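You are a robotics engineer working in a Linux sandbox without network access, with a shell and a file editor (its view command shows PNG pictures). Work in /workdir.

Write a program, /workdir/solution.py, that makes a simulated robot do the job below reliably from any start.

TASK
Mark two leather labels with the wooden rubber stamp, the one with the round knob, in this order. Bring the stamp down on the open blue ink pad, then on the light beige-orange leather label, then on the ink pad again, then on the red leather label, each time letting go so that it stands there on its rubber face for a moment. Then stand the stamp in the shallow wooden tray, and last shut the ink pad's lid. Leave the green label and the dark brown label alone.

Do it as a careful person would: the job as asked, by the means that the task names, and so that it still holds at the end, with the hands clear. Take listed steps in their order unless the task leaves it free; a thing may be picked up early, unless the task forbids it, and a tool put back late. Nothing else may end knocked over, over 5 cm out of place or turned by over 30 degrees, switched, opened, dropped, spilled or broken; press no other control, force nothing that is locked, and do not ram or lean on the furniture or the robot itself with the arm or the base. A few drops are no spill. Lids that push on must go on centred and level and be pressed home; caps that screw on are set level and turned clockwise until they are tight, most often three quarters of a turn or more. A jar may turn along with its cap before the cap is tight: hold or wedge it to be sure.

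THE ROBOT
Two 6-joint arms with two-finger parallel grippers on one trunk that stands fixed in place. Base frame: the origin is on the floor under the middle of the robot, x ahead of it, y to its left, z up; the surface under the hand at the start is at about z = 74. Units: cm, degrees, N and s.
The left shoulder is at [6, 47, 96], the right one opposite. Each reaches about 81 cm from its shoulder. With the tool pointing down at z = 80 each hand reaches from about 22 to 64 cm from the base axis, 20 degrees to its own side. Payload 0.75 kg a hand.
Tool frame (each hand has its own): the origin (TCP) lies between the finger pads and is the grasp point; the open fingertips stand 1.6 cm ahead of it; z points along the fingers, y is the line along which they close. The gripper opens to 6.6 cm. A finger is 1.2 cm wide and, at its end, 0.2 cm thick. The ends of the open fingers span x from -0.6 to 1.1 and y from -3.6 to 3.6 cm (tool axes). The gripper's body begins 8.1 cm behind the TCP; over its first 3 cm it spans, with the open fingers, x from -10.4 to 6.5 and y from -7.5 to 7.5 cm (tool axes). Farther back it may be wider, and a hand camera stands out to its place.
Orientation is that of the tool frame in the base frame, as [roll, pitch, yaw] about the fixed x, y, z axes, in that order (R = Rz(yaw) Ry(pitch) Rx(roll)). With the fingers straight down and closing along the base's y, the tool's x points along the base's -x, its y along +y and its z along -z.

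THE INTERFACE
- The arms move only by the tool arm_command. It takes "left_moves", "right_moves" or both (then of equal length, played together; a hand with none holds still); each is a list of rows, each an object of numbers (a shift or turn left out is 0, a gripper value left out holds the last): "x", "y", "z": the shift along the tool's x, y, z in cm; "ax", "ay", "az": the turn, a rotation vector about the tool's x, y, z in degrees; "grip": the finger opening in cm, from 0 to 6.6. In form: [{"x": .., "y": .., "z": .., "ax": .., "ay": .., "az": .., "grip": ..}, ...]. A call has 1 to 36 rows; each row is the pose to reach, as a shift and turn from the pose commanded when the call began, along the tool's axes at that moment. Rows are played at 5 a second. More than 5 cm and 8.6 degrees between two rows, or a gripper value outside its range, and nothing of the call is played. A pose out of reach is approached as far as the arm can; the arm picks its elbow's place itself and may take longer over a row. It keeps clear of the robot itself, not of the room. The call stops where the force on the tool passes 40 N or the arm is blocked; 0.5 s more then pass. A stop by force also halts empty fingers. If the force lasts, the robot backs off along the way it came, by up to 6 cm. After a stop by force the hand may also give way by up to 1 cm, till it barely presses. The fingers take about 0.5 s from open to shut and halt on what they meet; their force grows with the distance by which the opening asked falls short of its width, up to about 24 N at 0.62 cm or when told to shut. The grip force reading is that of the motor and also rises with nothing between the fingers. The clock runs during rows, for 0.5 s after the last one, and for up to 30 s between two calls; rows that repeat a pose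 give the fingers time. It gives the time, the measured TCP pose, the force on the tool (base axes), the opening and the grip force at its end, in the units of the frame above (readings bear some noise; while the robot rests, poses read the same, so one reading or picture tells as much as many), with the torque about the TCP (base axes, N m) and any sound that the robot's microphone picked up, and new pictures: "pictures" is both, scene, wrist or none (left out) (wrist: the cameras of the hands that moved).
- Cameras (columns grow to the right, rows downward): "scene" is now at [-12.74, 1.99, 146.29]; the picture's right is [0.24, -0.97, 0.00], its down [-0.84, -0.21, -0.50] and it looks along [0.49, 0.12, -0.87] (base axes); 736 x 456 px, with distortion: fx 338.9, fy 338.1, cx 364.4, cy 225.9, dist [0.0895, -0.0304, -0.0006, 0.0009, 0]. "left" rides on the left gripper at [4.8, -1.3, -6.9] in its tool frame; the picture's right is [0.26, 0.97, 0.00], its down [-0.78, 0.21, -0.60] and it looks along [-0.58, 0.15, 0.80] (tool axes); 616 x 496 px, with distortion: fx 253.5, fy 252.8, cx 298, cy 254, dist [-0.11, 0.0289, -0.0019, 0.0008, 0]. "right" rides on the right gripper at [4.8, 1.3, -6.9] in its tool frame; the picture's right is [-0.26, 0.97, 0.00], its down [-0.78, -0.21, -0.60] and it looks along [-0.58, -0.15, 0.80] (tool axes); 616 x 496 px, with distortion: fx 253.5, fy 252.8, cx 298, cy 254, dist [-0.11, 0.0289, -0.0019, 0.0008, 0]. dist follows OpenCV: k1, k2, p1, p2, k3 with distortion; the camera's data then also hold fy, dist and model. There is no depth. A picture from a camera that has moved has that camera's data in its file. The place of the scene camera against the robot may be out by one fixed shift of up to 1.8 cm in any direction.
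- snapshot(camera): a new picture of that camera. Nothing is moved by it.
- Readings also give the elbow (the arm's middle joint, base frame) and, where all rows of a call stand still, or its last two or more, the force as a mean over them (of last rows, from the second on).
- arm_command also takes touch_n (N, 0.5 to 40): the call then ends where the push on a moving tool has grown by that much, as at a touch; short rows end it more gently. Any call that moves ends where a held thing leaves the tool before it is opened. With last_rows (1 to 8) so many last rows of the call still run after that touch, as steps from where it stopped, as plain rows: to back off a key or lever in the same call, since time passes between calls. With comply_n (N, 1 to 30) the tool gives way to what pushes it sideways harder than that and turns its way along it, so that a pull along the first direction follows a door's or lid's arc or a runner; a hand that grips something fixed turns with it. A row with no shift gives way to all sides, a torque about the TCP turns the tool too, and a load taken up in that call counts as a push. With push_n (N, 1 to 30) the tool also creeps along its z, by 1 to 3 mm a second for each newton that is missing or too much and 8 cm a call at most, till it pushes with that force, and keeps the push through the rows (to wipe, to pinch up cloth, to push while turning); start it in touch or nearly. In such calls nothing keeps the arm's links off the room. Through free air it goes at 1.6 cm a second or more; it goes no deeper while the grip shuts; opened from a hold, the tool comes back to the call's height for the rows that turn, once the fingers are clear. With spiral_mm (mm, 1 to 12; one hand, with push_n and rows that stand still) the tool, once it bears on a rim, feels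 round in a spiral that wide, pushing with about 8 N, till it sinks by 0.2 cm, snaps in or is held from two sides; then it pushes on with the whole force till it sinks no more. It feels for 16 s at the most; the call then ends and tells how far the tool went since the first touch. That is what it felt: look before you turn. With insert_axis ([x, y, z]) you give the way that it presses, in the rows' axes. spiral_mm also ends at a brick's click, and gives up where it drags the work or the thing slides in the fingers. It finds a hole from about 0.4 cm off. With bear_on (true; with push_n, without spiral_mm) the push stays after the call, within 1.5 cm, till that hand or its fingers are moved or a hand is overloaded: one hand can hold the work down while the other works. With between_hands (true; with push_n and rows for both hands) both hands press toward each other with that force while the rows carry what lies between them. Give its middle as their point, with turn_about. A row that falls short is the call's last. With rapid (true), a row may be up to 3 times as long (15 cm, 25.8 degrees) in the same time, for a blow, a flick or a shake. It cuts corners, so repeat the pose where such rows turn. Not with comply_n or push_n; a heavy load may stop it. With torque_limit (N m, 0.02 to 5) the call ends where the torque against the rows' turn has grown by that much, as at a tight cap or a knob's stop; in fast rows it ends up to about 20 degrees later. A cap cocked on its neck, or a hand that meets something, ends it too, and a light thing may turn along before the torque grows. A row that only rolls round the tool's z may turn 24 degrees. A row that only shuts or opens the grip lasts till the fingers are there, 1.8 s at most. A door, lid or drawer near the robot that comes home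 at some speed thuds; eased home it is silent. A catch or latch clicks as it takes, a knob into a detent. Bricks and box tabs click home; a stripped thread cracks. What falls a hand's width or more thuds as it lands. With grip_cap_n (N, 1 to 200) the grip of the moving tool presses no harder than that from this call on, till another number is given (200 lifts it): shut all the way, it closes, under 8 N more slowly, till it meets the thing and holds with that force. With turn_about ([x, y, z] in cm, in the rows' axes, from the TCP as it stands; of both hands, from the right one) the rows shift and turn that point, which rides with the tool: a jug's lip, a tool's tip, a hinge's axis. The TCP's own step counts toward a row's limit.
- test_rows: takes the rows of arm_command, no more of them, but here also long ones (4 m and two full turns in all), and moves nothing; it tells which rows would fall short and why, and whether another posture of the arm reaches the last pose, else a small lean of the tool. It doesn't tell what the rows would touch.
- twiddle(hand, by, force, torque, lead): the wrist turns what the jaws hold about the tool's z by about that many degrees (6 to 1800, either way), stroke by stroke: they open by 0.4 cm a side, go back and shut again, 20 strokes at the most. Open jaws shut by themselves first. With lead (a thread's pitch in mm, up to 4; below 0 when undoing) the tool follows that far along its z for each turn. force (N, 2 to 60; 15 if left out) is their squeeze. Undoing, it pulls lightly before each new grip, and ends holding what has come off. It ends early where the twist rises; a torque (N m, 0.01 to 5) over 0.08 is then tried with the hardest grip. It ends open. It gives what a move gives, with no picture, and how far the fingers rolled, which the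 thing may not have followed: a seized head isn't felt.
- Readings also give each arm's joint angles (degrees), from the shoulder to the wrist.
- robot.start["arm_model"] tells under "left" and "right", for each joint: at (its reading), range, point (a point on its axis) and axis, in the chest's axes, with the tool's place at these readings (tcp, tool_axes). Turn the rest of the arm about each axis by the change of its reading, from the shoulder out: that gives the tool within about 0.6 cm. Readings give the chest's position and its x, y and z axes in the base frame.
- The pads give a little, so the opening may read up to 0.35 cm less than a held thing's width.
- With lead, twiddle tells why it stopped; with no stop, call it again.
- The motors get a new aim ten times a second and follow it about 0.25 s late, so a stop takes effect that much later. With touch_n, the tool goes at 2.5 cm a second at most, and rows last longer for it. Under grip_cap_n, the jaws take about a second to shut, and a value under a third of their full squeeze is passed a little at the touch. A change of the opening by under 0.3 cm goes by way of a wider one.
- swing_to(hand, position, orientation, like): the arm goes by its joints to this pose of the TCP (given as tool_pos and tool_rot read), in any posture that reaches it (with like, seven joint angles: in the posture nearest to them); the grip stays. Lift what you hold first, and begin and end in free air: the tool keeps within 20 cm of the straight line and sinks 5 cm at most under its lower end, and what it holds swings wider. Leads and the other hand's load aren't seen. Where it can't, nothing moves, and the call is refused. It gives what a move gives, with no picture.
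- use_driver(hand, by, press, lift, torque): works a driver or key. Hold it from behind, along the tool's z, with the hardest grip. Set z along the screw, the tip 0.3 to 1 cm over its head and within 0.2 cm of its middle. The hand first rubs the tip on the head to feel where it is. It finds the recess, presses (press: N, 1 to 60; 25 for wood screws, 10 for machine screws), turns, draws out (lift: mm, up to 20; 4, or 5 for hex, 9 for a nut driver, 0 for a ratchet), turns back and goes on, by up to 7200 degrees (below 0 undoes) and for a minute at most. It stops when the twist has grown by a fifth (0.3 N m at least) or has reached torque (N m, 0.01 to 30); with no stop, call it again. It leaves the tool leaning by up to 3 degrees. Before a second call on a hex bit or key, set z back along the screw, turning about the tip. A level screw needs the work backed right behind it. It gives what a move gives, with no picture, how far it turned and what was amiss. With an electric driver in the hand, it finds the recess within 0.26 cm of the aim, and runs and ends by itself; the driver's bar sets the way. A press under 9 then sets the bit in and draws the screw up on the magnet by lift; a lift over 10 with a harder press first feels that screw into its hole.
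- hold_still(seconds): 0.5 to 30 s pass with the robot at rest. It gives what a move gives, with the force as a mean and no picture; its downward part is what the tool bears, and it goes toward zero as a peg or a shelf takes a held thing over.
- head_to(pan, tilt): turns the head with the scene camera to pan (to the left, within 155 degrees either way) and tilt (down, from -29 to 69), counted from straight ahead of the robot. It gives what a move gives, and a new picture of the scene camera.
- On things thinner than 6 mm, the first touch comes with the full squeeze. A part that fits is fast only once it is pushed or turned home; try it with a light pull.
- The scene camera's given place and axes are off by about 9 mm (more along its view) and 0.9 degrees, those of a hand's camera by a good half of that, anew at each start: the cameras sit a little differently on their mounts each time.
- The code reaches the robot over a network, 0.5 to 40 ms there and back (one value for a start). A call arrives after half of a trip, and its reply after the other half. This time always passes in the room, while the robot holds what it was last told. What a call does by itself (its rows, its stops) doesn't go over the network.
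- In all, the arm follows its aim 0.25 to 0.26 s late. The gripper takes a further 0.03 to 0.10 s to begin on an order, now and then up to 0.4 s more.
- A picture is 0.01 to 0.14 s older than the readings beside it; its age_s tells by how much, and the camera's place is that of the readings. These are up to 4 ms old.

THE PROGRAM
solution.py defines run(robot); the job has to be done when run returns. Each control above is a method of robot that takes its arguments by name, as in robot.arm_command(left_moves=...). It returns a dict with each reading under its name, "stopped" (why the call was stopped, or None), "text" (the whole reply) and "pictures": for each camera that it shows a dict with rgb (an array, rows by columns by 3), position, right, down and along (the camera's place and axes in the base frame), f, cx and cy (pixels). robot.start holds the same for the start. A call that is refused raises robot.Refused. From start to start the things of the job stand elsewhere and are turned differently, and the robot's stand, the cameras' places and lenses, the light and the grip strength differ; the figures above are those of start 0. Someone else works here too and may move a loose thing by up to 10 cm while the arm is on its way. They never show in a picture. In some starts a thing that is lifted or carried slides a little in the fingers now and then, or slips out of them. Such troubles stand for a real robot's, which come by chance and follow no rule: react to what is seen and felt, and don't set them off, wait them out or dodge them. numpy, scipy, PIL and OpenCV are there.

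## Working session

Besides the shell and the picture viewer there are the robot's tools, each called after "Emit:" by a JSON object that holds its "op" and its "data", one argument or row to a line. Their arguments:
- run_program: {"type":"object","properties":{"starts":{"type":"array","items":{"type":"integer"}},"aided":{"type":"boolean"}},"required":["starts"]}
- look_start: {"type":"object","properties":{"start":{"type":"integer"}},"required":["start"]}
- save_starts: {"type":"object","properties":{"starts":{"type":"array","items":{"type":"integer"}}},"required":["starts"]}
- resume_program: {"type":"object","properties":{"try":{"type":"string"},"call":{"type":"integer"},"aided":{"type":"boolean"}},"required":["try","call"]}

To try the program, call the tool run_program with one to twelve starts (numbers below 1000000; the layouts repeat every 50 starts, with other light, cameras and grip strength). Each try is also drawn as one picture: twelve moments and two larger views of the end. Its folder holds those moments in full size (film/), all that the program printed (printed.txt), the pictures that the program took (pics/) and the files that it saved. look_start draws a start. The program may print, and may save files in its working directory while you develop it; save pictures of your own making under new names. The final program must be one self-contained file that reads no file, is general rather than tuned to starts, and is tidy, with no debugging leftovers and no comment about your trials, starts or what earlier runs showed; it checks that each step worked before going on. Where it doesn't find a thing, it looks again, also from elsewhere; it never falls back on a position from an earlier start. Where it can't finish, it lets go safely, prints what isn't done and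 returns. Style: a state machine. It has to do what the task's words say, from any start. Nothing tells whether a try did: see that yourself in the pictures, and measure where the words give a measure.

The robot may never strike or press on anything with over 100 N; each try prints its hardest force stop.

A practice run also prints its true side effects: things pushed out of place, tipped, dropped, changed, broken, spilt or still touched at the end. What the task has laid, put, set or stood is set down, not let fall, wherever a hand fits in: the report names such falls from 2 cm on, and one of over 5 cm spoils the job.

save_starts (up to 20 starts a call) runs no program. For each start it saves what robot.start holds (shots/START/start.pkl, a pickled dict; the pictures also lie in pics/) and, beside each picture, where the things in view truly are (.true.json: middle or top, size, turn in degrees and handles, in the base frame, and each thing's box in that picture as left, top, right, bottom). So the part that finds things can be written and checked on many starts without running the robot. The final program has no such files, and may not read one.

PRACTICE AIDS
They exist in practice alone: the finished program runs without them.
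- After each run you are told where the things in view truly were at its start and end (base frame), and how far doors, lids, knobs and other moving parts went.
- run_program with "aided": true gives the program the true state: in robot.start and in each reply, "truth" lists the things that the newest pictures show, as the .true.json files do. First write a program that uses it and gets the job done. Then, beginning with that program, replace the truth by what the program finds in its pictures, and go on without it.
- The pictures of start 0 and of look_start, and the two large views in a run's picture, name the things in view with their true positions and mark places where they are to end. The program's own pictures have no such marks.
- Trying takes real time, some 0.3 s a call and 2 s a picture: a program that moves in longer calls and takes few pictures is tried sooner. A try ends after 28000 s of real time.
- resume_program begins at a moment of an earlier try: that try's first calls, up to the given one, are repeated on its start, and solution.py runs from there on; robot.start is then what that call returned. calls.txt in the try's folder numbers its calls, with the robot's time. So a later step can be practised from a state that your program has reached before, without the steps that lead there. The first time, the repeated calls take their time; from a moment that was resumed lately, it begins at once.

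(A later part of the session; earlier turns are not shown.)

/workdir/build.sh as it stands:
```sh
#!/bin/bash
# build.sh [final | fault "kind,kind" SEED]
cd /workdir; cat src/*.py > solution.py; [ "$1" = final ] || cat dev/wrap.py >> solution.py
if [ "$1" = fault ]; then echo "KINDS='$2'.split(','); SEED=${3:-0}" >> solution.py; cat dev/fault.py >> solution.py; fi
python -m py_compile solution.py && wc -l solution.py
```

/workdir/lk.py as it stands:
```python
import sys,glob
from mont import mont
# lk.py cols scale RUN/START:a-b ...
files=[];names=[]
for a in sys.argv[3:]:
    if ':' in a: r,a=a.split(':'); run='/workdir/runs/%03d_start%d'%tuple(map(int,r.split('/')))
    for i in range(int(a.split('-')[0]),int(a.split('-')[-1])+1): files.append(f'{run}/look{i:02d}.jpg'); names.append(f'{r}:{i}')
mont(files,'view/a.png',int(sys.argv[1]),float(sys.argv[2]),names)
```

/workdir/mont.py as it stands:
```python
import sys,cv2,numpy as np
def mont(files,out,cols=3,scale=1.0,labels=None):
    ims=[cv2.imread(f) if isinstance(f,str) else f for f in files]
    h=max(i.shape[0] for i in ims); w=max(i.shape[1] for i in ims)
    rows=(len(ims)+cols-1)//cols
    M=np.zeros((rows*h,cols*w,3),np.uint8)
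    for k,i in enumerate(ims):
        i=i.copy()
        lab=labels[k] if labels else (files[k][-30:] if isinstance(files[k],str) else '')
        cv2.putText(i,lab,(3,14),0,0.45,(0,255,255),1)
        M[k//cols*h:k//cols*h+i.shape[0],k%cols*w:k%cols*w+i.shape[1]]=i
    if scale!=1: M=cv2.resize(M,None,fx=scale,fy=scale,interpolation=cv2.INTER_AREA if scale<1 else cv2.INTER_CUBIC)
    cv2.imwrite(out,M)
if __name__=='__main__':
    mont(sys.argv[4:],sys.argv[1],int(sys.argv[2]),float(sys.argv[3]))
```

```bash
cd /workdir && ./build.sh && grep -n "HAND_OVER" -A22 runs/037_start820005/trace.txt | cut -c1-200 | head -90; echo ======; sed -n '/CARRY step 0/,/CARRY step 1/p' runs/037_start820018/trace.txt | cut -c1-200 | head -60
```

```text
1728 solution.py
127:HAND_OVER step 4 c120 t163.1 right q [ 30.  22. 129. -33. -19.  22.] w 2.65
128-    move c123 right n32 to [31.6 12.3 82.6] miss [-0.31  0.21 -0.29] 1.1 dq [ 0.1  0.9 -1.   0.6  0.8 -0.6] F [3.6, 4.0, 5.1]
129-  look 37 c124 right tr6/77 br10/100 be10/100 tr6/76 st8/96 err [ 0.7  0.1  0.1  0.1 -0.4  2.7] knob [ 0.09 -0.02 -0.31] lean 0.9 z 76.55
130-    move c125 left n16 to [29.6 17.7 84. ] miss [ 0.23 -0.09  0.32] 0.6 dq [-0.  -0.4 -0.2 -0.1  0.3  0.2] F [1.9, -2.9, 6.6]
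131-  look 38 c126 left pa6/65 gr10/99 be4/100 ro10/68 pa5/74 st8/96 be4/100 ro10/68 err [ 1.3 -0.3 -0.5 -1.2  4.1  4.7] knob [-2.53 -0.99  5.99] lean 1.1 z 75.95
132-    move c127 left n8 to [30.9 14.  78.2] miss [0.04 0.01 0.12] 0.7 dq [-0.1 -0.2  0.2 -0.9 -0.1  0.1] F [-6.2, 6.5, 8.9]
133-  look 39 c128 left pa3/86 gr9/98 ro4/73 pa3/86 st7/62 S:st6/65 ro4/73 err [ 1.2 -0.  -1.1 -0.7  4.5  4.1]
134-  SETBACK the stamp is not between the fingers
135-RECOVER step 4 c128 t179.2 left q [-43.  38. 124.  39. -33. -17.] w 4.92
136-    move c131 left n7 to [29.8 17.  83. ] miss [ 0.02 -0.16  0.11] 0.6 dq [-0.1  0.  -0.1 -0.1 -0.3  0.4] F [9.0, -7.9, -12.8]
137-    move c132 left n17 to [32.9 45.9 98. ] miss [-0.13 -0.07  0.05] 1.0 dq [ 0.5 -0.4  0.3 -0.9 -0.1  0.5] F [0.7, -0.5, -10.1]
138-  look 40 c133 right tr6/67 br10/100 be10/100 tr6/67 st8/98 err [ 0.4  0.1  0.2  0.1 -0.4  2.6] knob [ 0.1   0.01 -0.4 ] lean 1.2 z 75.77
139-SURVEY step 4 c133 t188.3 right q [ 56.  67.  47.  50.  50. -81.] w 2.65
140-CARRY step 4 c133 t188.3 right q [ 56.  67.  47.  50.  50. -81.] w 2.65
141:HAND_OVER step 4 c133 t188.3 right q [ 56.  67.  47.  50.  50. -81.] w 2.65
142-    move c135 right n1 to [31.8 12.3 82.5] miss [-0.1  -0.01 -0.34] 0.7 dq [ 0.1  0.5 -0.5 -0.5  0.3  0.1] F [-4.3, -7.2, -3.8]
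143-  look 41 c136 right tr6/81 br10/100 be10/100 tr6/79 st8/97 err [ 0.4  0.1  0.2  0.1 -0.4  2.6] knob [ 0.09 -0.03 -0.37] lean 0.9 z 76.64
144-    move c137 left n17 to [29.8 18.  83.4] miss [ 0.09  0.12 -0.14] 0.4 dq [ 0.2  0.2 -0.  -0.1  0.1 -0.1] F [2.5, -3.0, 5.8]
145-  look 42 c138 left pa4/80 gr10/100 be5/100 ro10/65 pa4/82 st7/93 be4/100 ro10/65 err [ 1.2 -0.  -1.  -0.8  4.5  4.1] knob [-3.9  -0.03  5.15] lean 1.4 z 76.84
146-    move c139 left n7 to [31.1 14.  79.1] miss [-0.11 -0.23  0.13] 0.5 dq [-0.3 -0.3 -0.3  0.9  0.5 -1.3] F [-8.0, 7.9, 9.4]
147-    move c140 left n1 to [31.  14.  78.9] miss [-0.21 -0.23 -0.03] 0.6 dq [-0.3  0.2 -0.2  0.5 -0.2 -0.6] F [3.8, -4.6, 6.8]
148-    move c141 left n1 to [31.1 14.3 78.8] miss [-0.18  0.01 -0.19] 0.6 dq [-0.3  0.1  0.   0.   0.5 -0.1] F [7.3, -8.6, -14.0]
149-  look 43 c142 left pa4/91 gr10/97 ro5/83 pa4/90 st8/65 S:st7/62 ro5/83 err [ 1.1  0.1 -1.2 -0.6  4.6  3.9]
150-  SETBACK the stamp is not between the fingers
151-RECOVER step 4 c142 t198.8 left q [-43.  37. 126.  39. -34. -15.] w 4.92
152-    move c145 left n7 to [29.7 17.8 83.6] miss [-0.12 -0.   -0.01] 0.2 dq [-0.1 -0.   0.1  0.  -0.1  0.1] F [8.1, -7.3, -12.4]
153-    move c146 left n17 to [33.  45.7 98. ] miss [ 0.04 -0.27 -0.02] 1.1 dq [ 0.2 -0.1  0.2 -1.1 -0.4  0.4] F [0.3, -0.6, -10.7]
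154-  look 44 c147 right tr7/74 br10/100 be10/100 tr7/71 st8/96 err [ 0.4  0.1  0.2  0.1 -0.4  2.5] knob [ 0.09 -0.02 -0.39] lean 0.9 z 77.23
155-SURVEY step 4 c147 t208.2 right q [ 57.  66.  44.  46.  51. -77.] w 2.65
156-CARRY step 4 c147 t208.2 right q [ 57.  66.  44.  46.  51. -77.] w 2.65
157:HAND_OVER step 4 c147 t208.2 right q [ 57.  66.  44.  46.  51. -77.] w 2.65
158-    move c149 right n1 to [31.8 12.3 82.5] miss [-0.05  0.04 -0.38] 0.2 dq [ 0.   0.5 -0.1  0.3 -0.1 -0.3] F [13.5, 20.6, -7.1]
159-  look 45 c150 right tr6/75 br10/100 be10/100 tr6/76 st8/94 err [ 0.4  0.1  0.2  0.1 -0.4  2.5] knob [ 0.1  -0.02 -0.36] lean 0.3 z 76.60
160-    move c151 left n16 to [29.8 18.  83.7] miss [-0.    0.07  0.01] 0.2 dq [ 0.2  0.   0.2 -0.2 -0.3  0.4] F [1.1, -2.9, 7.0]
161-  look 46 c152 left pa4/89 gr10/100 be5/100 ro10/62 pa4/88 st7/97 be5/100 ro10/63 err [ 1.1  0.1 -1.1 -0.5  4.6  3.8] knob [-3.83  0.4   5.37] lean 0.2 z 76.75
162-    move c153 left n7 to [31.6 14.2 78.9] miss [ 0.05 -0.14  0.02] 0.4 dq [ 0.1  0.2 -0.2  0.3 -0.3 -0.3] F [-7.1, 7.1, 9.6]
163-  look 47 c154 left pa4/96 gr10/98 ro5/84 pa4/96 st8/73 ro5/83 err [ 0.9  0.2 -1.2 -0.2  4.7  3.8] knob [-4.63  0.18 -0.75] lean 0.4 z 76.73
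164-    move c159 right n7 to [33.   8.8 87.3] miss [-0.14 -0.14 -0.36] 0.3 dq [ 0.  -0.   0.7  0.3 -0.3 -0.4] F [13.8, 19.1, -5.5]
165-    move c161 right n26 to [ 33.  -45.8  98.3] miss [-0.    0.24  0.32] 1.8 dq [-0.4 -1.   0.3  1.3 -0.5 -1.2] F [12.8, 0.8, 1.1]
166-  look 48 c162 left pa4/92 gr10/98 ro5/83 pa4/92 st9/93 ro5/84 err [ 0.9  0.2 -1.2 -0.1  4.6  3.8] knob [-4.58  0.17 -0.93] lean 0.8 z 76.80
167-CARRY step 4 c162 t230.2 left q [-42.  37. 124.  43. -32. -17.] w 2.9
168-    move c165 left n45 to [34.5 20.6 80.4] miss [-0.09 -0.02 -0.14] 0.5 dq [-0.2  0.1 -0.   0.3 -0.1  0.1] F [4.9, -2.2, 3.8]
169-  look 49 c166 left tr4/92 gr7/69 tr4/92 st6/79 gr7/70 err [ 0.9  0.3 -1.2 -0.1  4.4  3.6] knob [-4.48  0.12 -0.98] lean 2.4 z 78.17
170-SET_DOWN step 4 c166 t242.2 left q [-30.  59.  68. -25.  95. 152.] w 2.9
171-    move c167 left n2 to [31.3 23.3 79.2] miss [-0.13 -0.21 -0.3 ] 0.7 dq [-0.4  0.8 -0.6 -0.   0.3 -0.4] F [15.5, -11.4, -9.9]
172-    move c168 left n2 to [31.2 23.6 77.7] miss [-0.2   0.12  0.02] 0.4 dq [-0.  -0.1  0.4  0.1  0.1  0.1] F [-7.5, 4.0, 6.5]
173-    move c169 left n1 to [31.6 23.5 77.6] miss [ 0.18 -0.06 -0.04] 0.4 dq [ 0.1  0.1 -0.3 -0.  -0.  -0.3] F [-13.5, 7.1, 5.9]
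174-  look 50 c170 left tr3/95 gr5/67 tr3/95 st4/78 gr6/68 err [ 0.9  0.3 -1.2 -0.1  4.5  3.6] knob [-4.53  0.17 -0.96] lean 2.4 z 75.64
175-    move c171 left n2 to [31.5 23.7 77.2] miss [-0.16  0.01 -0.11] 0.3 dq [-0.1  0.1  0.1 -0.  -0.  -0.1] F [15.0, -8.2, -10.7]
176-    move c172 left n2 to [31.7 23.6 76.8] miss [ 0.08 -0.06  0.07] 0.3 dq [ 0.   0.  -0.2 -0.1  0.2  0.2] F [-12.9, 6.1, 7.4]
177-    lower dz [ 0.   -0.17 -0.2  -0.22 -0.17] Fz [7.4, 9.9, 12.0, 15.3, 7.3] end [ 0.14 -0.05  0.14]
178-  look 51 c177 left tr4/91 gr6/72 tr4/91 st5/87 gr6/71 err [ 0.9  0.3 -1.2 -0.1  4.4  3.6] knob [-4.46  0.16 -0.97] lean 1.8 z 74.54
179-  on tray True [ 0.18 -0.19  0.54] yaw 4 lean 1.8
======
CARRY step 0 c23 t30.7 right q [ 48.  47.  73. -17.  45.  54.] w 2.67
    move c24 right n14 to [44.   0.9 85.4] miss [ 0.12  0.09 -0.03] 0.5 dq [ 0.   0.1 -0.1 -0.2 -0.4 -0.1] F [-18.2, -19.6, 0.0]
  look 9 c25 right pa6/97 tr4/89 pa6/97 S:pa6/97 tr4/89 st7/100 err [0. 0. 0. 0. 0. 0.] knob [ 0.21 -0.18 -0.08] lean 0.5 z 79.27
  look 10 c26 right pa6/97 tr4/87 pa6/97 S:pa6/97 tr4/87 err [0. 0. 0. 0. 0. 0.]
  look 11 c27 scene pa10/96 tr10/98 re10/100 gr10/100 br10/100 be10/100 err [-0.6  0.3 -0.4 -0.6  0.5  0.4]
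SET_DOWN step 0 c27 t34.2 right q [ 49.  57.  50.  10.  54. -30.] w 2.67
    move c28 right n4 to [40.8  6.7 84.2] miss [ 0.08 -0.14 -0.22] 1.0 dq [ 0.  -0.1  0.5 -0.5 -0.4 -0.7] F [-18.8, -26.6, -1.4]
    move c29 right n2 to [40.7  6.9 82.5] miss [-0.05  0.05 -0.11] 0.1 dq [ 0.   0.2 -0.1  0.1  0.  -0. ] F [5.4, 6.7, 3.8]
  look 12 c30 right tr4/88 br7/0 S:pa4/74 tr4/88 st8/94 br7/0 err [0. 0. 0. 0. 0. 0.] knob [ 0.27 -0.19 -0.09] lean 0.2 z 76.38
    move c31 right n1 to [40.6  6.8 82. ] miss [-0.12 -0.12 -0.25] 0.6 dq [ 0.   0.2  0.   0.1  0.4 -0.2] F [-0.7, -0.4, 5.2]
    move c32 right n1 to [40.9  7.1 82.5] miss [0.17 0.16 0.26] 0.5 dq [ 0.   0.1 -0.6 -0.2  0.1  0.1] F [3.5, 5.3, -4.3]
    move c33 right n1 to [40.7  6.9 81.8] miss [-0.05  0.01 -0.37] 0.2 dq [ 0.   0.1  0.7  0.2 -0.9 -0.2] F [13.7, 20.1, -5.6]
    move c34 right n1 to [40.8  7.  82. ] miss [0.09 0.13 0.37] 0.2 dq [ 0.   0.  -0.8 -0.1  0.6  0. ] F [-2.1, -3.1, 3.0]
    lower dz [ 0.   -0.11 -0.13 -0.28 -0.29] Fz [3.0, 3.3, 5.4, 8.6, 0.7] end [0.12 0.15 0.33]
  look 13 c39 right tr3/76 br7/0 tr3/76 st7/96 br7/0 err [0. 0. 0. 0. 0. 0.] knob [ 0.24 -0.2  -0.11] lean 0.8 z 75.66
  on pad True [ 0.1  -0.38  1.66] yaw -0 lean 0.8
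LET_STAND step 0 c39 t46.6 right q [ 55.  67.  37.   7.  55. -22.] w 2.67
    move c41 right n7 to [40.1  5.4 87.8] miss [-0.16  0.14 -0.06] 0.3 dq [ 0.2  0.3 -0.5 -0.   0.4  0.1] F [16.8, 26.1, -2.4]
  look 14 c43 right pa5/95 tr4/89 br10/100 be9/100 pa5/95 tr4/89 st10/99 err [-0.8  0.1  0.1 -2.6  0.7  0.2] knob [ 0.58 -0.18  6.42] lean 0.3 z 75.15
  on pad False [-1.75 -1.65  1.15] yaw 0 lean 0.3
  SETBACK the stamp does not stand on the pad
RECOVER step 0 c43 t51.9 right q [ 54.  59.  42.   4.  60. -22.] w 4.97
  look 15 c45 right pa5/95 tr4/85 br10/100 be9/100 pa5/95 tr4/85 st10/99 err [-0.8  0.1  0.  -2.7  0.8  0.2] knob [ 0.55 -0.17  6.49] lean 0.3 z 75.17
SURVEY step 0 c45 t54.1 right q [ 54.  58.  42.   4.  60. -22.] w 4.97
APPROACH step 0 c45 t54.1 right q [ 54.  58.  42.   4.  60. -22.] w 4.97
    move c47 right n24 to [ 33.1 -45.6  99.2] miss [0.08 0.39 1.18] 2.8 dq [ 0.5 -2.3 -0.2  0.4 -0.3  0.1] F [12.6, 1.9, 2.1]
    move c49 left n20 to [41.6  6.4 87.6] miss [-0.1   0.12 -0.13] 0.8 dq [-0.2  0.1  0.1  0.8  0.3 -0.5] F [-11.6, 11.8, 1.3]
  look 16 c50 left pa5/95 pa5/95 st10/98 err [ 0.7  0.  -0.2 -0.7  0.2  0.2] knob [ 0.13 -1.09  5.97] lean 0.7 z 75.14
GRASP step 0 c50 t67.0 left q [-48.  47.  62.   0.  63.   2.] w 4.99
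    move c51 left n7 to [41.6  6.2 81.1] miss [ 0.2   0.2  -0.13] 0.8 dq [ 0.1  0.3 -0.3  0.9  0.4 -0.3] F [2.3, -2.8, 4.7]
    move c52 left n1 to [41.6  6.2 80.9] miss [ 0.18  0.17 -0.3 ] 0.7 dq [-0.   0.3  0.   0.9 -0.3 -0.5] F [6.4, -7.4, -3.0]
    move c53 left n1 to [41.5  6.1 81. ] miss [ 0.09  0.1  -0.22] 0.6 dq [-0.   0.3 -0.   0.5 -0.1  0.1] F [-1.0, 2.0, -7.9]
  look 17 c54 left st10/98 err [ 0.7  0.  -0.2 -0.7  0.2  0.2] knob [ 0.05 -0.21 -0.45] lean 1.0 z 75.34
    move c55 left n1 to [41.3  6.2 81.1] miss [-0.    0.13 -0.35] 0.7 dq [ 0.   0.5 -0.2  0.2  0.3  0.2] F [12.9, -14.9, -5.1]
    move c56 left n1 to [41.2  6.1 81.3] miss [-0.07 -0.   -0.11] 0.4 dq [ 0.  -0.   0.3 -0.2 -0.4 -0.2] F [13.9, -13.8, -4.5]
  look 18 c57 left st10/97 err [ 0.7  0.  -0.2 -0.7  0.2  0.2] knob [-0.06  0.05 -0.1 ] lean 0.9 z 75.34
    move c60 left n4 to [41.3  6.1 85. ] miss [ 0.01 -0.04  0.11] 0.1 dq [-0.1 -0.  -0.2  0.1  0.2 -0. ] F [-0.3, 0.7, -8.5]
  look 19 c61 left pa4/94 pa4/94 st7/100 err [ 0.8  0.1 -0.2 -0.8  0.4  0.3] knob [-0.05  0.04 -0.11] lean 0.8 z 78.99
CARRY step 0 c61 t76.5 left q [-49.  48.  65.   0.  56.   2.] w 2.69
    move c62 left n3 to [39.1  9.5 88.4] miss [-0.05 -0.15  0.1 ] 0.3 dq [-0.1 -0.1 -0.1 -0.1 -0.1  0. ] F [10.2, -14.2, -4.6]
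  look 20 c63 left pa8/92 st7/100 err [ 0.7  0.1 -0.1 -0.7  0.6 -0. ] knob [ 0.02  0.02 -0.1 ] lean 0.3 z 82.34
SET_DOWN step 0 c63 t78.1 left q [-48.  38.  75.  -0.  57.   3.] w 2.69
    move c64 left n3 to [39.1  6.8 84.4] miss [0.05 0.13 0.15] 0.8 dq [ 0.  -0.4  0.4  0.4 -0.2  0.4] F [-8.1, 11.7, 2.7]
    move c65 left n2 to [38.9  6.7 82.3] miss [-0.15  0.04 -0.15] 0.3 dq [-0.1  0.1  0.1 -0.1  0.1 -0.1] F [1.6, -2.9, 4.2]
    move c66 left n1 to [39.2  6.6 82.6] miss [ 0.2  -0.13  0.1 ] 0.4 dq [ 0.   0.1 -0.4  0.2 -0.1 -0. ] F [0.2, -0.8, -7.3]
    move c67 left n1 to [38.9  6.8 82.4] miss [-0.09  0.15 -0.11] 0.2 dq [ 0.  -0.1  0.4 -0.1 -0.1  0.2] F [11.1, -12.8, -6.0]
  look 21 c68 left pa4/83 pa4/83 st7/100 err [ 0.7  0.1 -0.2 -0.8  0.8  0. ] knob [-0.01  0.01 -0.07] lean 0.2 z 76.36
    move c69 left n1 to [39.   6.8 82.1] miss [ 0.05  0.03 -0.03] 0.1 dq [ 0.   0.   0.   0.1 -0.1 -0. ] F [-3.1, 4.0, 3.4]
    move c70 left n2 to [39.1  6.8 81.6] miss [ 0.09 -0.    0.03] 0.1 dq [ 0.   0.1 -0.2  0.1  0.1  0. ] F [1.2, 0.0, 4.8]
    lower dz [ 0.   -0.23 -0.39 -0.38 -0.36] Fz [4.8, 4.9, 10.6, 13.3, 1.7] end [ 0.02 -0.02 -0.08]
  look 22 c75 left st7/100 err [ 0.7  0.1 -0.2 -0.8  0.8  0. ] knob [ 0.    0.05 -0.13] lean 0.7 z 75.28
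  on pad True [-0.07 -0.15  1.28] yaw -0 lean 0.7
LET_STAND step 0 c75 t87.3 left q [-51.  48.  73.   1.  48.   0.] w 2.69
    move c77 left n7 to [38.3  7.4 87.7] miss [ 0.01 -0.04  0.04] 0.1 dq [ 0.   0.1 -0.2 -0.1  0.2  0.1] F [0.3, 0.9, -9.1]
  look 23 c79 left pa6/96 gr3/100 st10/100 gr3/100 err [ 0.7  0.1 -0.2 -0.9  0.9 -0. ] knob [0.2  0.13 6.55] lean 0.3 z 75.20
  on pad True [-0.01 -0.21  1.2 ] yaw -0 lean 0.3
SURVEY step 1 c79 t92.9 left q [-51.  41.  72.   0.  57.   0.] w 4.99
APPROACH step 1 c79 t92.9 left q [-51.  41.  72.   0.  57.   0.] w 4.99
  on pad True [-0.01 -0.21  1.2 ] yaw -0 lean 0.3
    move c80 left n4 to [38.2  7.3 87.7] miss [-0.01 -0.01  0.03] 0.4 dq [ 0.1 -0.1  0.1 -0.3 -0.1  0.5] F [-6.9, 11.5, -0.3]
```

```bash
cd /workdir && sed -n '/CARRY step 4/,$p' runs/037_start820020/trace.txt | cut -c1-200 | head -60; sed -n 1,194p src/80_job.py
```

```text
CARRY step 4 c144 t179.7 left q [-33.  36. 120. -80.  39. 133.] w 3.03
    move c145 left n8 to [44.2 21.5 80.3] miss [-0.22 -0.05 -0.19] 0.5 dq [-0.   0.3  0.2 -0.3  0.2  0.4] F [-12.6, 3.6, 5.1]
  look 43 c146 left tr5/71 gr7/97 tr5/69 st9/95 err [-0.2  0.2 -0.3  1.2  2.1 -0.7] knob [-4.39 -0.22 -1.57] lean 0.9 z 78.21
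SET_DOWN step 4 c146 t182.2 left q [-17.  45.  94. -58.  50. 112.] w 3.03
    move c147 left n3 to [47.4 18.7 79.4] miss [-0.1   0.08 -0.11] 0.2 dq [ 0.   0.   0.2  0.1 -0.1  0.2] F [-13.2, 5.9, 4.7]
    move c148 left n2 to [47.5 18.5 77.9] miss [ 0.05 -0.09  0.13] 0.4 dq [ 0.   0.  -0.2 -0.1  0.3  0.3] F [-10.0, 4.2, 5.2]
  look 44 c149 left tr3/91 gr10/100 tr3/91 st8/96 err [-0.1  0.1 -0.3  1.3  2.1 -0.7] knob [-4.4  -0.2  -1.53] lean 0.6 z 75.79
    move c150 left n1 to [47.4 18.6 77.2] miss [-0.02  0.03 -0.11] 0.3 dq [ 0.   0.2 -0.1  0.1  0.  -0.2] F [3.5, -1.4, 3.6]
    move c151 left n2 to [47.4 18.6 76.8] miss [ 0.    0.04 -0.  ] 0.3 dq [-0.  -0.1  0.1  0.1 -0.1 -0.4] F [-12.3, 4.1, 5.7]
    lower dz [ 0.   -0.13 -0.17 -0.19 -0.18] Fz [5.7, 4.5, 7.7, 7.7, 1.9] end [ 0.22 -0.11  0.07]
  look 45 c156 left tr3/95 gr8/93 tr3/95 st9/94 err [-0.1  0.2 -0.3  1.3  2.1 -0.6] knob [-4.38 -0.13 -1.48] lean 1.2 z 74.47
  on tray True [0.17 0.19 0.47] yaw -1 lean 1.2
LET_STAND step 4 c156 t189.6 left q [-20.  55.  82. -60.  48. 110.] w 2.96
    move c158 left n7 to [47.9 21.8 81.7] miss [-0.05  0.01 -0.17] 0.7 dq [-0.   0.2 -0.   0.1 -0.1 -0.6] F [14.0, -5.0, -8.1]
  look 46 c160 left pa3/65 tr8/80 gr10/100 pa4/63 tr8/80 S:tr8/81 st8/92 err [-0.1  0.1 -0.3  1.3  2.  -0.7] knob [-3.5   0.62  4.56] lean 0.3 z 74.45
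  look 47 c161 scene pa9/98 tr6/99 re10/100 gr10/100 br8/94 be6/82 be6/82 err [-0.6  0.4  0.7 -0.1 -0.5  0.1]
  on tray True [0.17 0.83 0.45] yaw -3 lean 0.3
SURVEY step 5 c161 t194.5 left q [-16.  47.  85. -54.  54. 106.] w 4.97
SHUT_LID step 5 c161 t194.5 left q [-16.  47.  85. -54.  54. 106.] w 4.97
    move c162 left n19 to [45.9  5.6 90.1] miss [-0.02  0.03  0.02] 0.5 dq [-0.1 -0.1  0.1  0.4 -0.   0. ] F [-12.4, 13.2, 1.1]
  look 48 c163 left pa8/99 err [-0.1  0.1 -0.3  1.2  2.1 -0.7]
    move c165 left n4 to [45.5 12.5 87.8] miss [-0.04  0.06 -0.05] 0.2 dq [ 0.   0.   0.  -0.1  0.2  0.2] F [13.9, -12.5, -2.2]
  look 49 c166 left pa7/74 tr6/100 re3/0 gr4/98 pa7/74 gr4/98 err [-0.1  0.1 -0.3  1.1  2.2 -0.7]
    move c167 left n6 to [45.6 12.5 81.8] miss [0.01 0.05 0.01] 0.4 dq [ 0.1  0.1 -0.2 -0.1  0.5 -0.1] F [3.2, -2.4, 4.9]
     !! 168 heard: thud
    move c168 left n20 to [46.4  0.3 80.5] miss [0.21 0.02 0.07] 0.3 dq [ 0.1  0.1 -0.4  0.1  0.1  0.3] F [-14.3, 17.8, 2.3]
    move c169 left n6 to [45.3  1.7 90.3] miss [ 0.06  0.12 -0.43] 0.6 dq [ 0.   0.5 -0.2  0.3  0.2 -0.2] F [15.1, -18.4, -2.4]
CHECK_LID step 5 c170 t212.5 left q [-49.  51.  50.   1.  59.  -3.] w 5.0
  look 50 c171 left pa8/97 err [-0.1  0.1 -0.3  1.1  2.1 -0.7]
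CHECK_TRAY step 5 c171 t212.5 left q [-49.  51.  50.   1.  59.  -3.] w 5.0
  look 51 c172 scene pa10/100 tr9/100 re10/100 gr10/100 br10/100 be10/100 st10/84 S:st10/84 err [-0.6  0.4  0.7 -0.1 -0.5  0.1]
    move c173 left n8 to [47.9 16.6 87.2] miss [ 0.09 -0.13  0.19] 0.7 dq [-0.  -0.3  0.2 -0.1 -0.6 -0.1] F [13.6, -9.7, -4.9]
  look 52 c174 left pa7/90 tr8/100 br4/100 be10/100 st10/88 br4/100 err [-0.1  0.2 -0.4  1.1  2.  -0.6] knob [0.58 0.19 6.69] lean 0.0 z 74.36
  on tray True [0.04 0.07 0.36] yaw -3 lean 0.0
    move c175 left n16 to [32.9 45.9 98.3] miss [-0.09 -0.07  0.27] 1.3 dq [ 0.5 -1.   0.4 -0.9 -0.4  0.7] F [12.2, -1.9, -0.1]
# ---------------------------------------------------------------------------
# The job
# ---------------------------------------------------------------------------

STEPS = ("pad", "beige label", "pad", "red label", "tray")
# Where the left hand looks down from (x, y, heading); with their mirror images they cover the table.
SEARCH_POSES = ((34, 24, -80), (34, 18, 0), (46, 30, -100), (36, 16, -35))


class State(Enum):
    PREPARE = auto()
    SURVEY = auto()
    APPROACH = auto()
    GRASP = auto()
    HAND_OVER = auto()
    CARRY = auto()
    SET_DOWN = auto()
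    LET_STAND = auto()
    PUT_ASIDE = auto()
    SHUT_LID = auto()
    CHECK_LID = auto()
    CHECK_TRAY = auto()
    RECOVER = auto()
    GIVE_UP = auto()
    DONE = auto()


def has_moved(before, after):
    return distance(before, after) > 1.5 or angle_between(before, after) > 12


def place_words(name):
    return f"{'in' if name == 'tray' else 'on'} the {name}"


class Job:
    """The state machine. Each state has a method of its name, which returns the next state."""

    MOST_SETBACKS = 14
    MOST_REPEATS = 4
    MOST_STATES = 160

    def __init__(self, robot):
        self.link = Link(robot)
        self.arms = {side: Arm(self.link, side) for side in SIDES}
        self.world = World(self.link, self.arms)
        self.arm = self.arms["right"]
        self.step = 0
        self.plan = None
        self.setbacks = []

    def run(self):
        state = State.PREPARE
        for count in itertools.count():
            try:
                state = getattr(self, state.name.lower())()
            except Setback as setback:
                print(f"{state.name}: {setback}")
                repeats = self.setbacks.count((self.step, str(setback)))
                self.setbacks.append((self.step, str(setback)))
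                state = State.RECOVER if repeats < self.MOST_REPEATS else State.GIVE_UP
            if state is State.DONE:
                return
            if len(self.setbacks) > self.MOST_SETBACKS or count > self.MOST_STATES:
                state = State.GIVE_UP

    @property
    def station(self):
        return STEPS[self.step]

    @property
    def planner(self):
        return Planner(self.world, self.arm)

    # States

    def prepare(self):
        """Look over the table with all cameras, and take the hands aside."""
        self.link.call("head_to", pan=3, tilt=50)
        for arm in self.arms.values():
            if arm.opening < OPEN - 0.1:
                arm.grip(OPEN)
        for camera in CAMERAS:
            self.world.look(camera, set(SHAPES) - self.world.known)
        self._park(*self.arms.values())
        self.world.look("scene", SHAPES)
        return State.SURVEY

    def survey(self):
        """Find what is needed and not known, and take up the job where it stands."""
        if not self._find(*{"pad", "stamp", *STEPS[self.step:]} - self.world.known):
            return State.GIVE_UP
        if self.step == len(STEPS):
            return State.SHUT_LID if self.world.lid_angle else State.CHECK_LID
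        return State.CARRY if self.world.holder else State.APPROACH

    def approach(self):
        """Bring a hand before the knob, and see that the stamp is still there."""
        world = self.world
        if STATIONS[self.station] is ON_LABEL and not self._stamp_on("pad"):
            self.step -= 1  # a stamp that has stood elsewhere needs fresh ink
        planned = world.pose("stamp")
        if not self._face_stamp(self.station):
            world.known.remove("stamp")
            raise Setback(f"no hand can take the stamp to the {self.station}")
        if not self._sees("stamp") or has_moved(planned, world.pose("stamp")):
            return State.SURVEY
        return State.GRASP

    def grasp(self):
        """Shut the fingers on the knob, and lift."""
        self._take_hold(self.plan.grasp)
        self.arm.glide(shifted(self.arm.pose, (HOVER + 0.5) * UP))
        self._check_hold()
        return State.HAND_OVER if self.plan.seat is None else State.CARRY

    def hand_over(self):
        """Hold the stamp out, and let the other hand take it by the block."""
        giver, taker = self.arm, self.planner.other
        meeting = self.planner.meeting(self.station)
        if meeting.seat is None:
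            return State.PUT_ASIDE
        taker.grip(AJAR)
        self._travel(giver, meeting.seat @ inv(self.world.stamp))
        self._check_hold()
        self.arm = taker
        self._travel(taker, backed_off(self.world.pose("stamp") @ meeting.grasp))
        if "stamp" not in self.world.look(taker.side, {"stamp"}):
            raise Setback("the other hand does not see the stamp")
        self._take_hold(meeting.grasp)
        giver.relax()
        self._let_go(giver)
        self._park(giver)
        self._check_hold()
        return State.CARRY

    def carry(self):
        """Take the stamp close to its station, and look at both."""
        if not self._choose_seat():
            return State.HAND_OVER
        planned = self._seated_tool()
        self._travel(self.arm, self.planner.lookout(self.station, planned))
        if self.station not in self._check_hold(self.station) and not self._find(self.station):
            return State.PUT_ASIDE  # that frees both hands for the search
        return State.CARRY if has_moved(planned, self._seated_tool()) else State.SET_DOWN

    def set_down(self):
        """Hold the stamp level over its seat, and lower it till it bears."""
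        if not self._choose_seat():
            return State.HAND_OVER
        arm, planned = self.arm, self._seated_tool()
        self._travel(arm, shifted(planned, HOVER * UP))
        arm.settle(shifted(planned, 1.2 * UP))
        for _ in range(3):
            seen = self._check_hold(self.station)
            planned, earlier = self._seated_tool(), planned
            if has_moved(planned, earlier):
                arm.glide(shifted(arm.pose, HOVER * UP))
                return State.CARRY
            arm.settle(shifted(planned, 0.8 * UP))
            if "stamp" in seen and distance(planned, earlier) < 0.4:
                break
        arm.lower(planned)
        self._check_hold()
        miss = origin(self.world.pose("stamp")) - origin(self._seat())
        if miss[2] > 0.45 + 0.1 * min(len(self.setbacks), 4):  # the leeway grows, in case the height is misjudged
            raise Setback("the stamp stopped above its seat")
        if norm(miss[:2]) > 0.55 * STATIONS[self.station].near or not self._stamp_on(self.station):
            raise Setback("the stamp came down off its seat")
        return State.LET_STAND

    def let_stand(self):
        """Let go, draw back, and see that the stamp stands where it should."""
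        self._let_go(self.arm)
        self.link.call("hold_still", seconds=1.0)
        seen = self.world.look(self.arm.side, {"stamp", self.station})
        if self.station not in seen:  # it is under the stamp, unless it shows elsewhere
            self.world.look("scene", {self.station})
        if not self._find(*{"stamp"} - seen) or not self._stamp_on(self.station):
            raise Setback(f"the stamp does not stand {place_words(self.station)}")
        print(f"The stamp stood {place_words(self.station)}.")
        self.step += 1
        return State.SURVEY

    def put_aside(self):
        """Put the stamp down on a bare patch of the table."""
        self._park(self.planner.other)
        tool = self.planner.bare_patch() @ inv(self.world.stamp)
        self._travel(self.arm, shifted(tool, HOVER * UP))
        self.arm.lower(tool)
        self._let_go(self.arm)
        self._sees("stamp")
        return State.SURVEY
```

```bash
cd /workdir && sed -n '1,/CARRY step 0/p' runs/037_start820018/trace.txt | cut -c1-200; cat src/60_world.py
```

```text
PREPARE step 0 c0 t0.0 right q [-35.  36.  70.  -0.  74. -34.] w 6.6
  look 0 c2 scene S:pa10/100 S:tr10/100 S:st10/100 S:re10/100 S:gr10/100 S:br10/100 S:be10/100 S:ro10/72 err [ 0.   0.  -0.4 -0.4  0.3  0. ]
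  look 1 c3 left tr3/100 br10/92 be10/100 S:ro7/76 err [ 0.  -0.1 -0.4  0.3 -1.5 -0.1]
  look 2 c4 right S:ro0/0 err [0. 0. 0. 0. 0. 0.]
    move c5 left n11 to [33.  46.  98.3] miss [-0.03  0.    0.31] 1.2 dq [ 0.3 -1.   0.3 -0.4 -0.5  0.3] F [11.4, -1.2, 3.5]
    move c6 right n14 to [ 33.  -46.1  98.2] miss [ 0.01 -0.08  0.24] 1.4 dq [ 0.5 -0.8  0.3 -0.9 -0.5  0.5] F [13.9, -0.2, 4.0]
  look 3 c7 scene pa10/96 tr10/100 re10/100 gr10/100 br10/100 be10/100 st10/100 S:ro10/77 err [-0.6  0.3 -0.4 -0.5  0.5  0.4]
SURVEY step 0 c7 t13.0 right q [  3.  -4. 110.  -1.  73. -47.] w 6.6
APPROACH step 0 c7 t13.0 right q [  3.  -4. 110.  -1.  73. -47.] w 6.6
    move c9 right n19 to [ 45.3 -10.7  85.3] miss [ 0.17 -0.76 -1.05] 2.0 dq [-0.3  1.   0.3 -1.2  0.4  0.3] F [-12.4, -14.6, 2.1]
  look 4 c10 right st10/100 err [0. 0. 0. 0. 0. 0.] knob [2.26 1.86 4.85] lean 2.9 z 73.81
SURVEY step 0 c10 t20.0 right q [ 48.  46.  71. -19.  52.  53.] w 5.0
APPROACH step 0 c10 t20.0 right q [ 48.  46.  71. -19.  52.  53.] w 5.0
    move c11 right n2 to [43.2 -9.8 84.9] miss [ 0.18 -0.32 -1.18] 1.9 dq [ 0.   1.6 -0.4 -1.3  0.3  0.3] F [13.7, 15.6, -3.0]
  look 5 c12 right st10/100 err [0. 0. 0. 0. 0. 0.] knob [0.16 0.42 5.28] lean 3.0 z 73.80
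GRASP step 0 c12 t21.4 right q [ 50.  44.  75. -17.  48.  54.] w 5.0
    move c13 right n6 to [45.  -9.4 79.5] miss [ 0.26 -0.28 -0.41] 0.9 dq [-0.2  0.6 -0.1 -1.1 -0.1  0.2] F [-12.4, -13.3, 3.6]
    move c14 right n1 to [44.8 -9.5 79.4] miss [ 0.13 -0.36 -0.48] 1.2 dq [-0.1  0.6 -0.2 -1.   0.4  0.2] F [10.8, 10.6, -5.3]
    move c15 right n1 to [44.7 -9.4 79.3] miss [-0.06 -0.27 -0.57] 0.8 dq [ 0.   0.4  0.5 -0.9 -0.5  0.2] F [13.1, 15.2, -5.6]
  look 6 c16 right st10/100 err [0. 0. 0. 0. 0. 0.] knob [-0.34 -0.01 -0.58] lean 2.8 z 73.89
    move c17 right n1 to [44.7 -9.3 79.8] miss [-0.06  0.09 -0.18] 0.1 dq [ 0.1  0.3 -0.1  0.  -0.1  0. ] F [10.8, 13.9, -7.7]
    move c18 right n1 to [44.8 -9.6 79.9] miss [ 0.06 -0.13 -0.09] 0.5 dq [-0.1  0.1 -0.1 -0.3  0.2 -0.2] F [8.7, 10.7, -7.4]
  look 7 c19 right st10/100 err [0. 0. 0. 0. 0. 0.] knob [ 0.01  0.13 -0.08] lean 2.7 z 73.87
    move c22 right n4 to [45.  -9.6 83.6] miss [-0.02 -0.    0.05] 0.0 dq [ 0.  -0.1  0.   0.   0.  -0. ] F [0.9, 1.0, -7.8]
  look 8 c23 right st8/99 err [0. 0. 0. 0. 0. 0.] knob [ 0.19 -0.07 -0.07] lean 3.2 z 77.47
CARRY step 0 c23 t30.7 right q [ 48.  47.  73. -17.  45.  54.] w 2.67
# ---------------------------------------------------------------------------
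# Where things are
# ---------------------------------------------------------------------------

CAMERAS = ("scene", *SIDES)
LANDMARKS = tuple(name for name in SHAPES if name != "stamp")
BYSTANDERS = ("green label", "brown label", "row counter")


def slopes(function, values):
    return (np.array([function(values + step) for step in 1e-3 * np.eye(len(values))]) - function(values)).T / 1e-3


class Filter:
    """A Kalman filter over named blocks of numbers."""

    GATE = 30.0

    def __init__(self, sizes):
        ends = np.cumsum(list(sizes.values()))
        self.index = {name: np.arange(end - size, end) for (name, size), end in zip(sizes.items(), ends)}
        self.state, self.covariance = np.zeros(ends[-1]), np.eye(ends[-1])

    def value(self, name):
        return self.state[self.index[name]]

    def spread(self, name, function):
        """How uncertain a function of the named values is."""
        index = self.index[name]
        gains = slopes(function, self.state[index])
        return np.sqrt(np.diag(gains @ self.covariance[np.ix_(index, index)] @ gains.T))

    def reset(self, name, value, spread):
        index = self.index[name]
        self.state[index] = value
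        self.covariance[index] = self.covariance[:, index] = 0
        self.loosen(name, spread)

    def loosen(self, name, spread):
        self.covariance[self.index[name], self.index[name]] += np.square(spread)

    def update(self, names, miss, noise):
        """Take in a measurement, given as its miss for the named values, unless it is too surprising."""
        index = np.concatenate([self.index[name] for name in names])
        state = self.state
        for _ in range(3):
            slope = -slopes(miss, state[index])
            surprise = miss(state[index]) + slope @ (state - self.state)[index]
            expected = slope @ self.covariance[np.ix_(index, index)] @ slope.T + noise
            gain = self.covariance[:, index] @ slope.T @ inv(expected)
            state = self.state + gain @ surprise
        if surprise @ inv(expected) @ surprise > self.GATE:
            return False
        self.state, self.covariance = state, self.covariance - gain @ expected @ gain.T
        return True


class World:
    """The things' poses and the cameras' errors, kept up to date from pictures.

    A camera's errors are the shift and turn of its mount and, on a hand, the offsets of the arm's joints.
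    """

    SCENE_ERRORS = np.array([1.3, 1.3, 1.3, 1.0, 1.0, 1.0])
    HAND_ERRORS = np.array([0.45, 0.45, 0.45, 0.5, 0.5, 0.5, 0.9, 0.7, 0.9, 2.8, 2.0, 2.2])

    def __init__(self, link, arms):
        self.link, self.arms = link, arms
        self.filter = Filter({"scene": 6, **dict.fromkeys(SIDES, 12), **dict.fromkeys(LANDMARKS, 3)})
        for camera in CAMERAS:
            self.filter.reset(camera, 0, self.HAND_ERRORS if camera in SIDES else self.SCENE_ERRORS)
        self.known = set()
        self.lid_angle = LID_OPEN
        self.holder = None
        self.stamp = None  # its pose: in the holder's tool axes if there is a holder, else in base axes
        self.views, self.placings = {}, {}

    @property
    def stamp_fallen(self):
        return not self.holder and "stamp" in self.known and lean(self.stamp[:3, 2]) > 30

    def shape(self, name):
        if name == "stamp" and self.stamp_fallen:
            return FALLEN_STAMP
        return pad_shape(self.lid_angle) if name == "pad" else SHAPES[name]

    def pose(self, name):
        if name == "stamp":
            return self.holder.pose @ self.stamp if self.holder else self.stamp
        return self._on_table(self.filter.value(name))

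    def things(self, *but):
        return [(self.shape(name), self.pose(name)) for name in SHAPES if name in self.known and name not in but]

    def hand_stamp_to(self, holder):
        pose = self.pose("stamp")
        self.holder, self.stamp = holder, inv(holder.pose) @ pose if holder else pose

    def look(self, camera, wanted=()):
        """Take a picture, follow the known things in it, seek lost and wanted ones, and name those seen."""
        self._take_picture(camera)
        seen = set()
        for name in LANDMARKS:  # the plain sightings go first, as they steady the camera
            if name in self.known and is_plain(match := self._track(camera, name, self.shape(name))):
                self._accept(camera, name, match)
                seen.add(name)
        rest = (self.known - {"stamp"}).union(wanted) - seen
        return seen | {name for name in SHAPES if name in rest and self._spot(camera, name, name in wanted)}

    def measure_lid(self, camera):
        """Find the lid's angle in a new picture, and tell whether that worked."""
        self.look(camera)
        merits = {angle: merit(self._track(camera, "pad", pad_shape(angle)))
                  for angle in (0, 7, 15, *range(25, LID_OPEN + 1, 10))}
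        best = max(merits, key=lambda angle: merits[angle] + 0.04 * (angle == self.lid_angle))
        if merits[best] > 0.75:
            self.lid_angle = best
        return merits[best] > 0.75

    @staticmethod
    def _on_table(place):
        return make_pose([place[0], place[1], TABLE_Z], rot_z(place[2]))

    def _ground(self, point):
        """The place under a point on which the stamp would rest."""
        for name, half_size in (("pad", [5.5, 3.6]), ("tray", [7.0, 4.5])):
            if name in self.known and np.all(np.abs(apply(inv(self.pose(name)), point)[:2]) < half_size):
                return np.r_[point[:2], TABLE_Z + STATIONS[name].seat[2]]
        return np.r_[point[:2], TABLE_Z + 0.15]

    def _take_picture(self, camera):
        """Keep a new view, and how its true pose depends on the camera's errors."""
        view = View(self.link.call("snapshot", camera=camera)["pictures"][camera])
        arm, given = self.arms.get(camera), view.pose
        if arm:
            joints = arm.joints - arm.offsets
            view.mount = inv(arm.forward(joints)) @ given
            self.placings[camera] = lambda errors: arm.forward(joints + errors[6:]) @ nudged(view.mount, errors[:6])
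        else:
            self.placings[camera] = lambda errors: nudged(given, errors)
        view.pose = self.placings[camera](self.filter.value(camera))
        before, self.views[camera] = self.views.get(camera), view
        if arm and before:
            travel = min(3 + distance(view.pose, before.pose) + 0.3 * angle_between(view.pose, before.pose), 40)
            self.filter.loosen(camera, travel * np.repeat([0, 0, 0.003, 0.008], 3))
        elif arm:
            self._sight_fingertips(camera)

    def _sight_fingertips(self, camera):
        """The open fingers show how far a hand's camera sits from its given place."""
        view = self.views[camera]
        shifts = grid(around(1.0, 0.1), around(1.0, 0.1), [0]) @ view.pose[:3, :3].T
        _, start = sweep(view, FINGERTIPS, view.pose @ inv(view.mount), shifts)
        match = fit(view, FINGERTIPS, start, np.repeat([0.8, 0.2], 3))
        if match.visible > 0.6 and match.support > 0.7:
            def miss(errors):
                return origin(match.pose - view.pose @ inv(nudged(view.mount, errors[:6])))

            self.filter.update([camera], miss, match.covariance[:3, :3])

    def _unsteadiness(self, camera):
        """How uncertain the shift and turn of a camera's newest view are."""
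        placing, pose = self.placings[camera], self.views[camera].pose
        return self.filter.spread(camera, lambda errors: difference(placing(errors), pose))

    def _freedom(self, camera, height, tilt, turn):
        """How far a fit may give, where the thing itself is that unsure."""
        return np.hypot(1.5 * self._unsteadiness(camera), [2.0, 2.0, height, tilt, tilt, turn])

    def _spot(self, camera, name, wanted):
        """Tell whether a thing is seen; one that is wanted, or plainly gone from its place, is sought."""
        old = NO_MATCH
        if name in self.known:
            old = self._track(camera, name, self.shape(name))
            if old.visible > 0.3 and old.support > 0.65 and self._accept(camera, name, old):
                return True
        if not wanted and (old.visible < 0.7 or name in BYSTANDERS):
            return False
        new = self._seek(camera, name)
        if name == "stamp" and self.holder:
            convincing = new.visible > 0.3 and new.support > 0.75
        else:
            convincing = is_plain(new) and merit(new) > min(merit(old) + 0.25, 0.88)
        return convincing and self._accept(camera, name, new)

    def _track(self, camera, name, shape):
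        """Match a thing close to where it is believed to be."""
        view, pose, others = self.views[camera], self.pose(name), self.things(name)
        points = view.outline(shape, pose, 60)[0]
        if not len(points) or view.in_sight(apply(pose, points), others).mean() < 0.3:
            return NO_MATCH
        firm, loose = self._freedom(camera, 0.3, 0.7, 8.0), self._freedom(camera, 1.0, 6.0, 8.0)
        across = around(min(1.0 + 0.025 * norm(firm[3:5]) * distance(pose, view.pose), 9.0), 0.7 * shape.grain)
        shifts = grid(across, across, [0]) @ view.pose[:3, :3].T

        def attempts(start, freedom):
            swept = sweep(view, shape, start, shifts)[1]
            return [fit(view, shape, first, freedom, others, slack)
                    for first, slack in ((start, 0.6), (start, 2.0), (swept, 1.4))]

        if name != "stamp":
            return max(attempts(pose, firm), key=merit)
        if self.holder or self.stamp_fallen:
            return max(attempts(pose, loose), key=merit)
        upright = max(attempts(make_pose(self._ground(origin(pose)), rot_z(bearing(pose[:, 0]))), firm), key=merit)
        if upright.support > 0.8 or camera == "scene":
            return upright
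        return max(upright, *attempts(pose, loose), key=merit)

    def _seek(self, camera, name):
        """Match a thing anywhere it may have got to."""
        view, shape, others = self.views[camera], self.shape(name), self.things(name)
        firm, loose = self._freedom(camera, 0.3, 0.7, 15), self._freedom(camera, 1.0, 8.0, 15)
        tiles, stance = TILES, np.eye(4)
        if name in self.known:
            tiles = TILES[norm((TILES - origin(self.pose(name)))[:, :2], axis=1) < 16]
            stance = make_pose(rotation=rot_z(bearing(self.pose(name)[:, 0])))
        if name != "stamp":
            return seek(view, shape, tiles, turned(stance, 360 if name == "pad" else 180), firm, others)
        if self.holder:
            tool = self.holder.pose
            shifts = grid(around(2.0, 0.3), [0], around(2.0, 0.3)) @ tool[:3, :3].T
            swings = tool @ make_pose(rotation=rot_y(around(60, 10))) @ self.stamp
            swept = sorted((sweep(view, shape, pose, shifts) for pose in swings), key=lambda pair: -pair[0])
            return max((fit(view, shape, pose, loose, others) for _, pose in swept[:4]), key=merit)
        tiles = [self._ground(tile) for tile in tiles]
        upright = seek(view, STAMP, tiles, turned(stance, 180), firm, others)
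        if merit(upright) > 0.9:
            return upright
        freedom = firm if camera == "scene" else loose
        lying = max((seek(view, FALLEN_STAMP, tiles, turned(stance, 360), freedom, others)
                     for stance in STAMP_LYING), key=merit)
        return lying if merit(lying) > merit(upright) + 0.1 else upright

    def _accept(self, camera, name, match):
        """Take in a sighting, and tell whether it was believed; only a plain one may be a surprise."""
        view, placing = self.views[camera], self.placings[camera]
        if name == "stamp":
            if camera == "scene" and merit(match) < 0.85:  # from afar, part of the tray can pass for it
                return False
            self.stamp = inv(self.holder.pose) @ match.pose if self.holder else match.pose
        else:
            def miss(values):
                return difference(match.pose, view.pose @ inv(placing(values[3:])) @ self._on_table(values[:3]))

            sighting = (name, camera), miss, match.covariance
            if not is_plain(match):
                if norm(self._unsteadiness(camera)[3:]) > 2.5 or not self.filter.update(*sighting):
                    return False
            elif name not in self.known or not self.filter.update(*sighting):
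                self.filter.reset(name, [*origin(match.pose)[:2], bearing(match.pose[:, 0])], [5, 5, 20])
                self.filter.update(*sighting)
            view.pose = placing(self.filter.value(camera))
            for arm in self.arms.values():
                arm.offsets = self.filter.value(arm.side)[6:]
        self.known.add(name)
        return True
```

```bash
cd /workdir && python lk.py 4 0.85 37/820018:1-4 37/820018:9-9 37/820018:12-14
```

```text
(no output)
```

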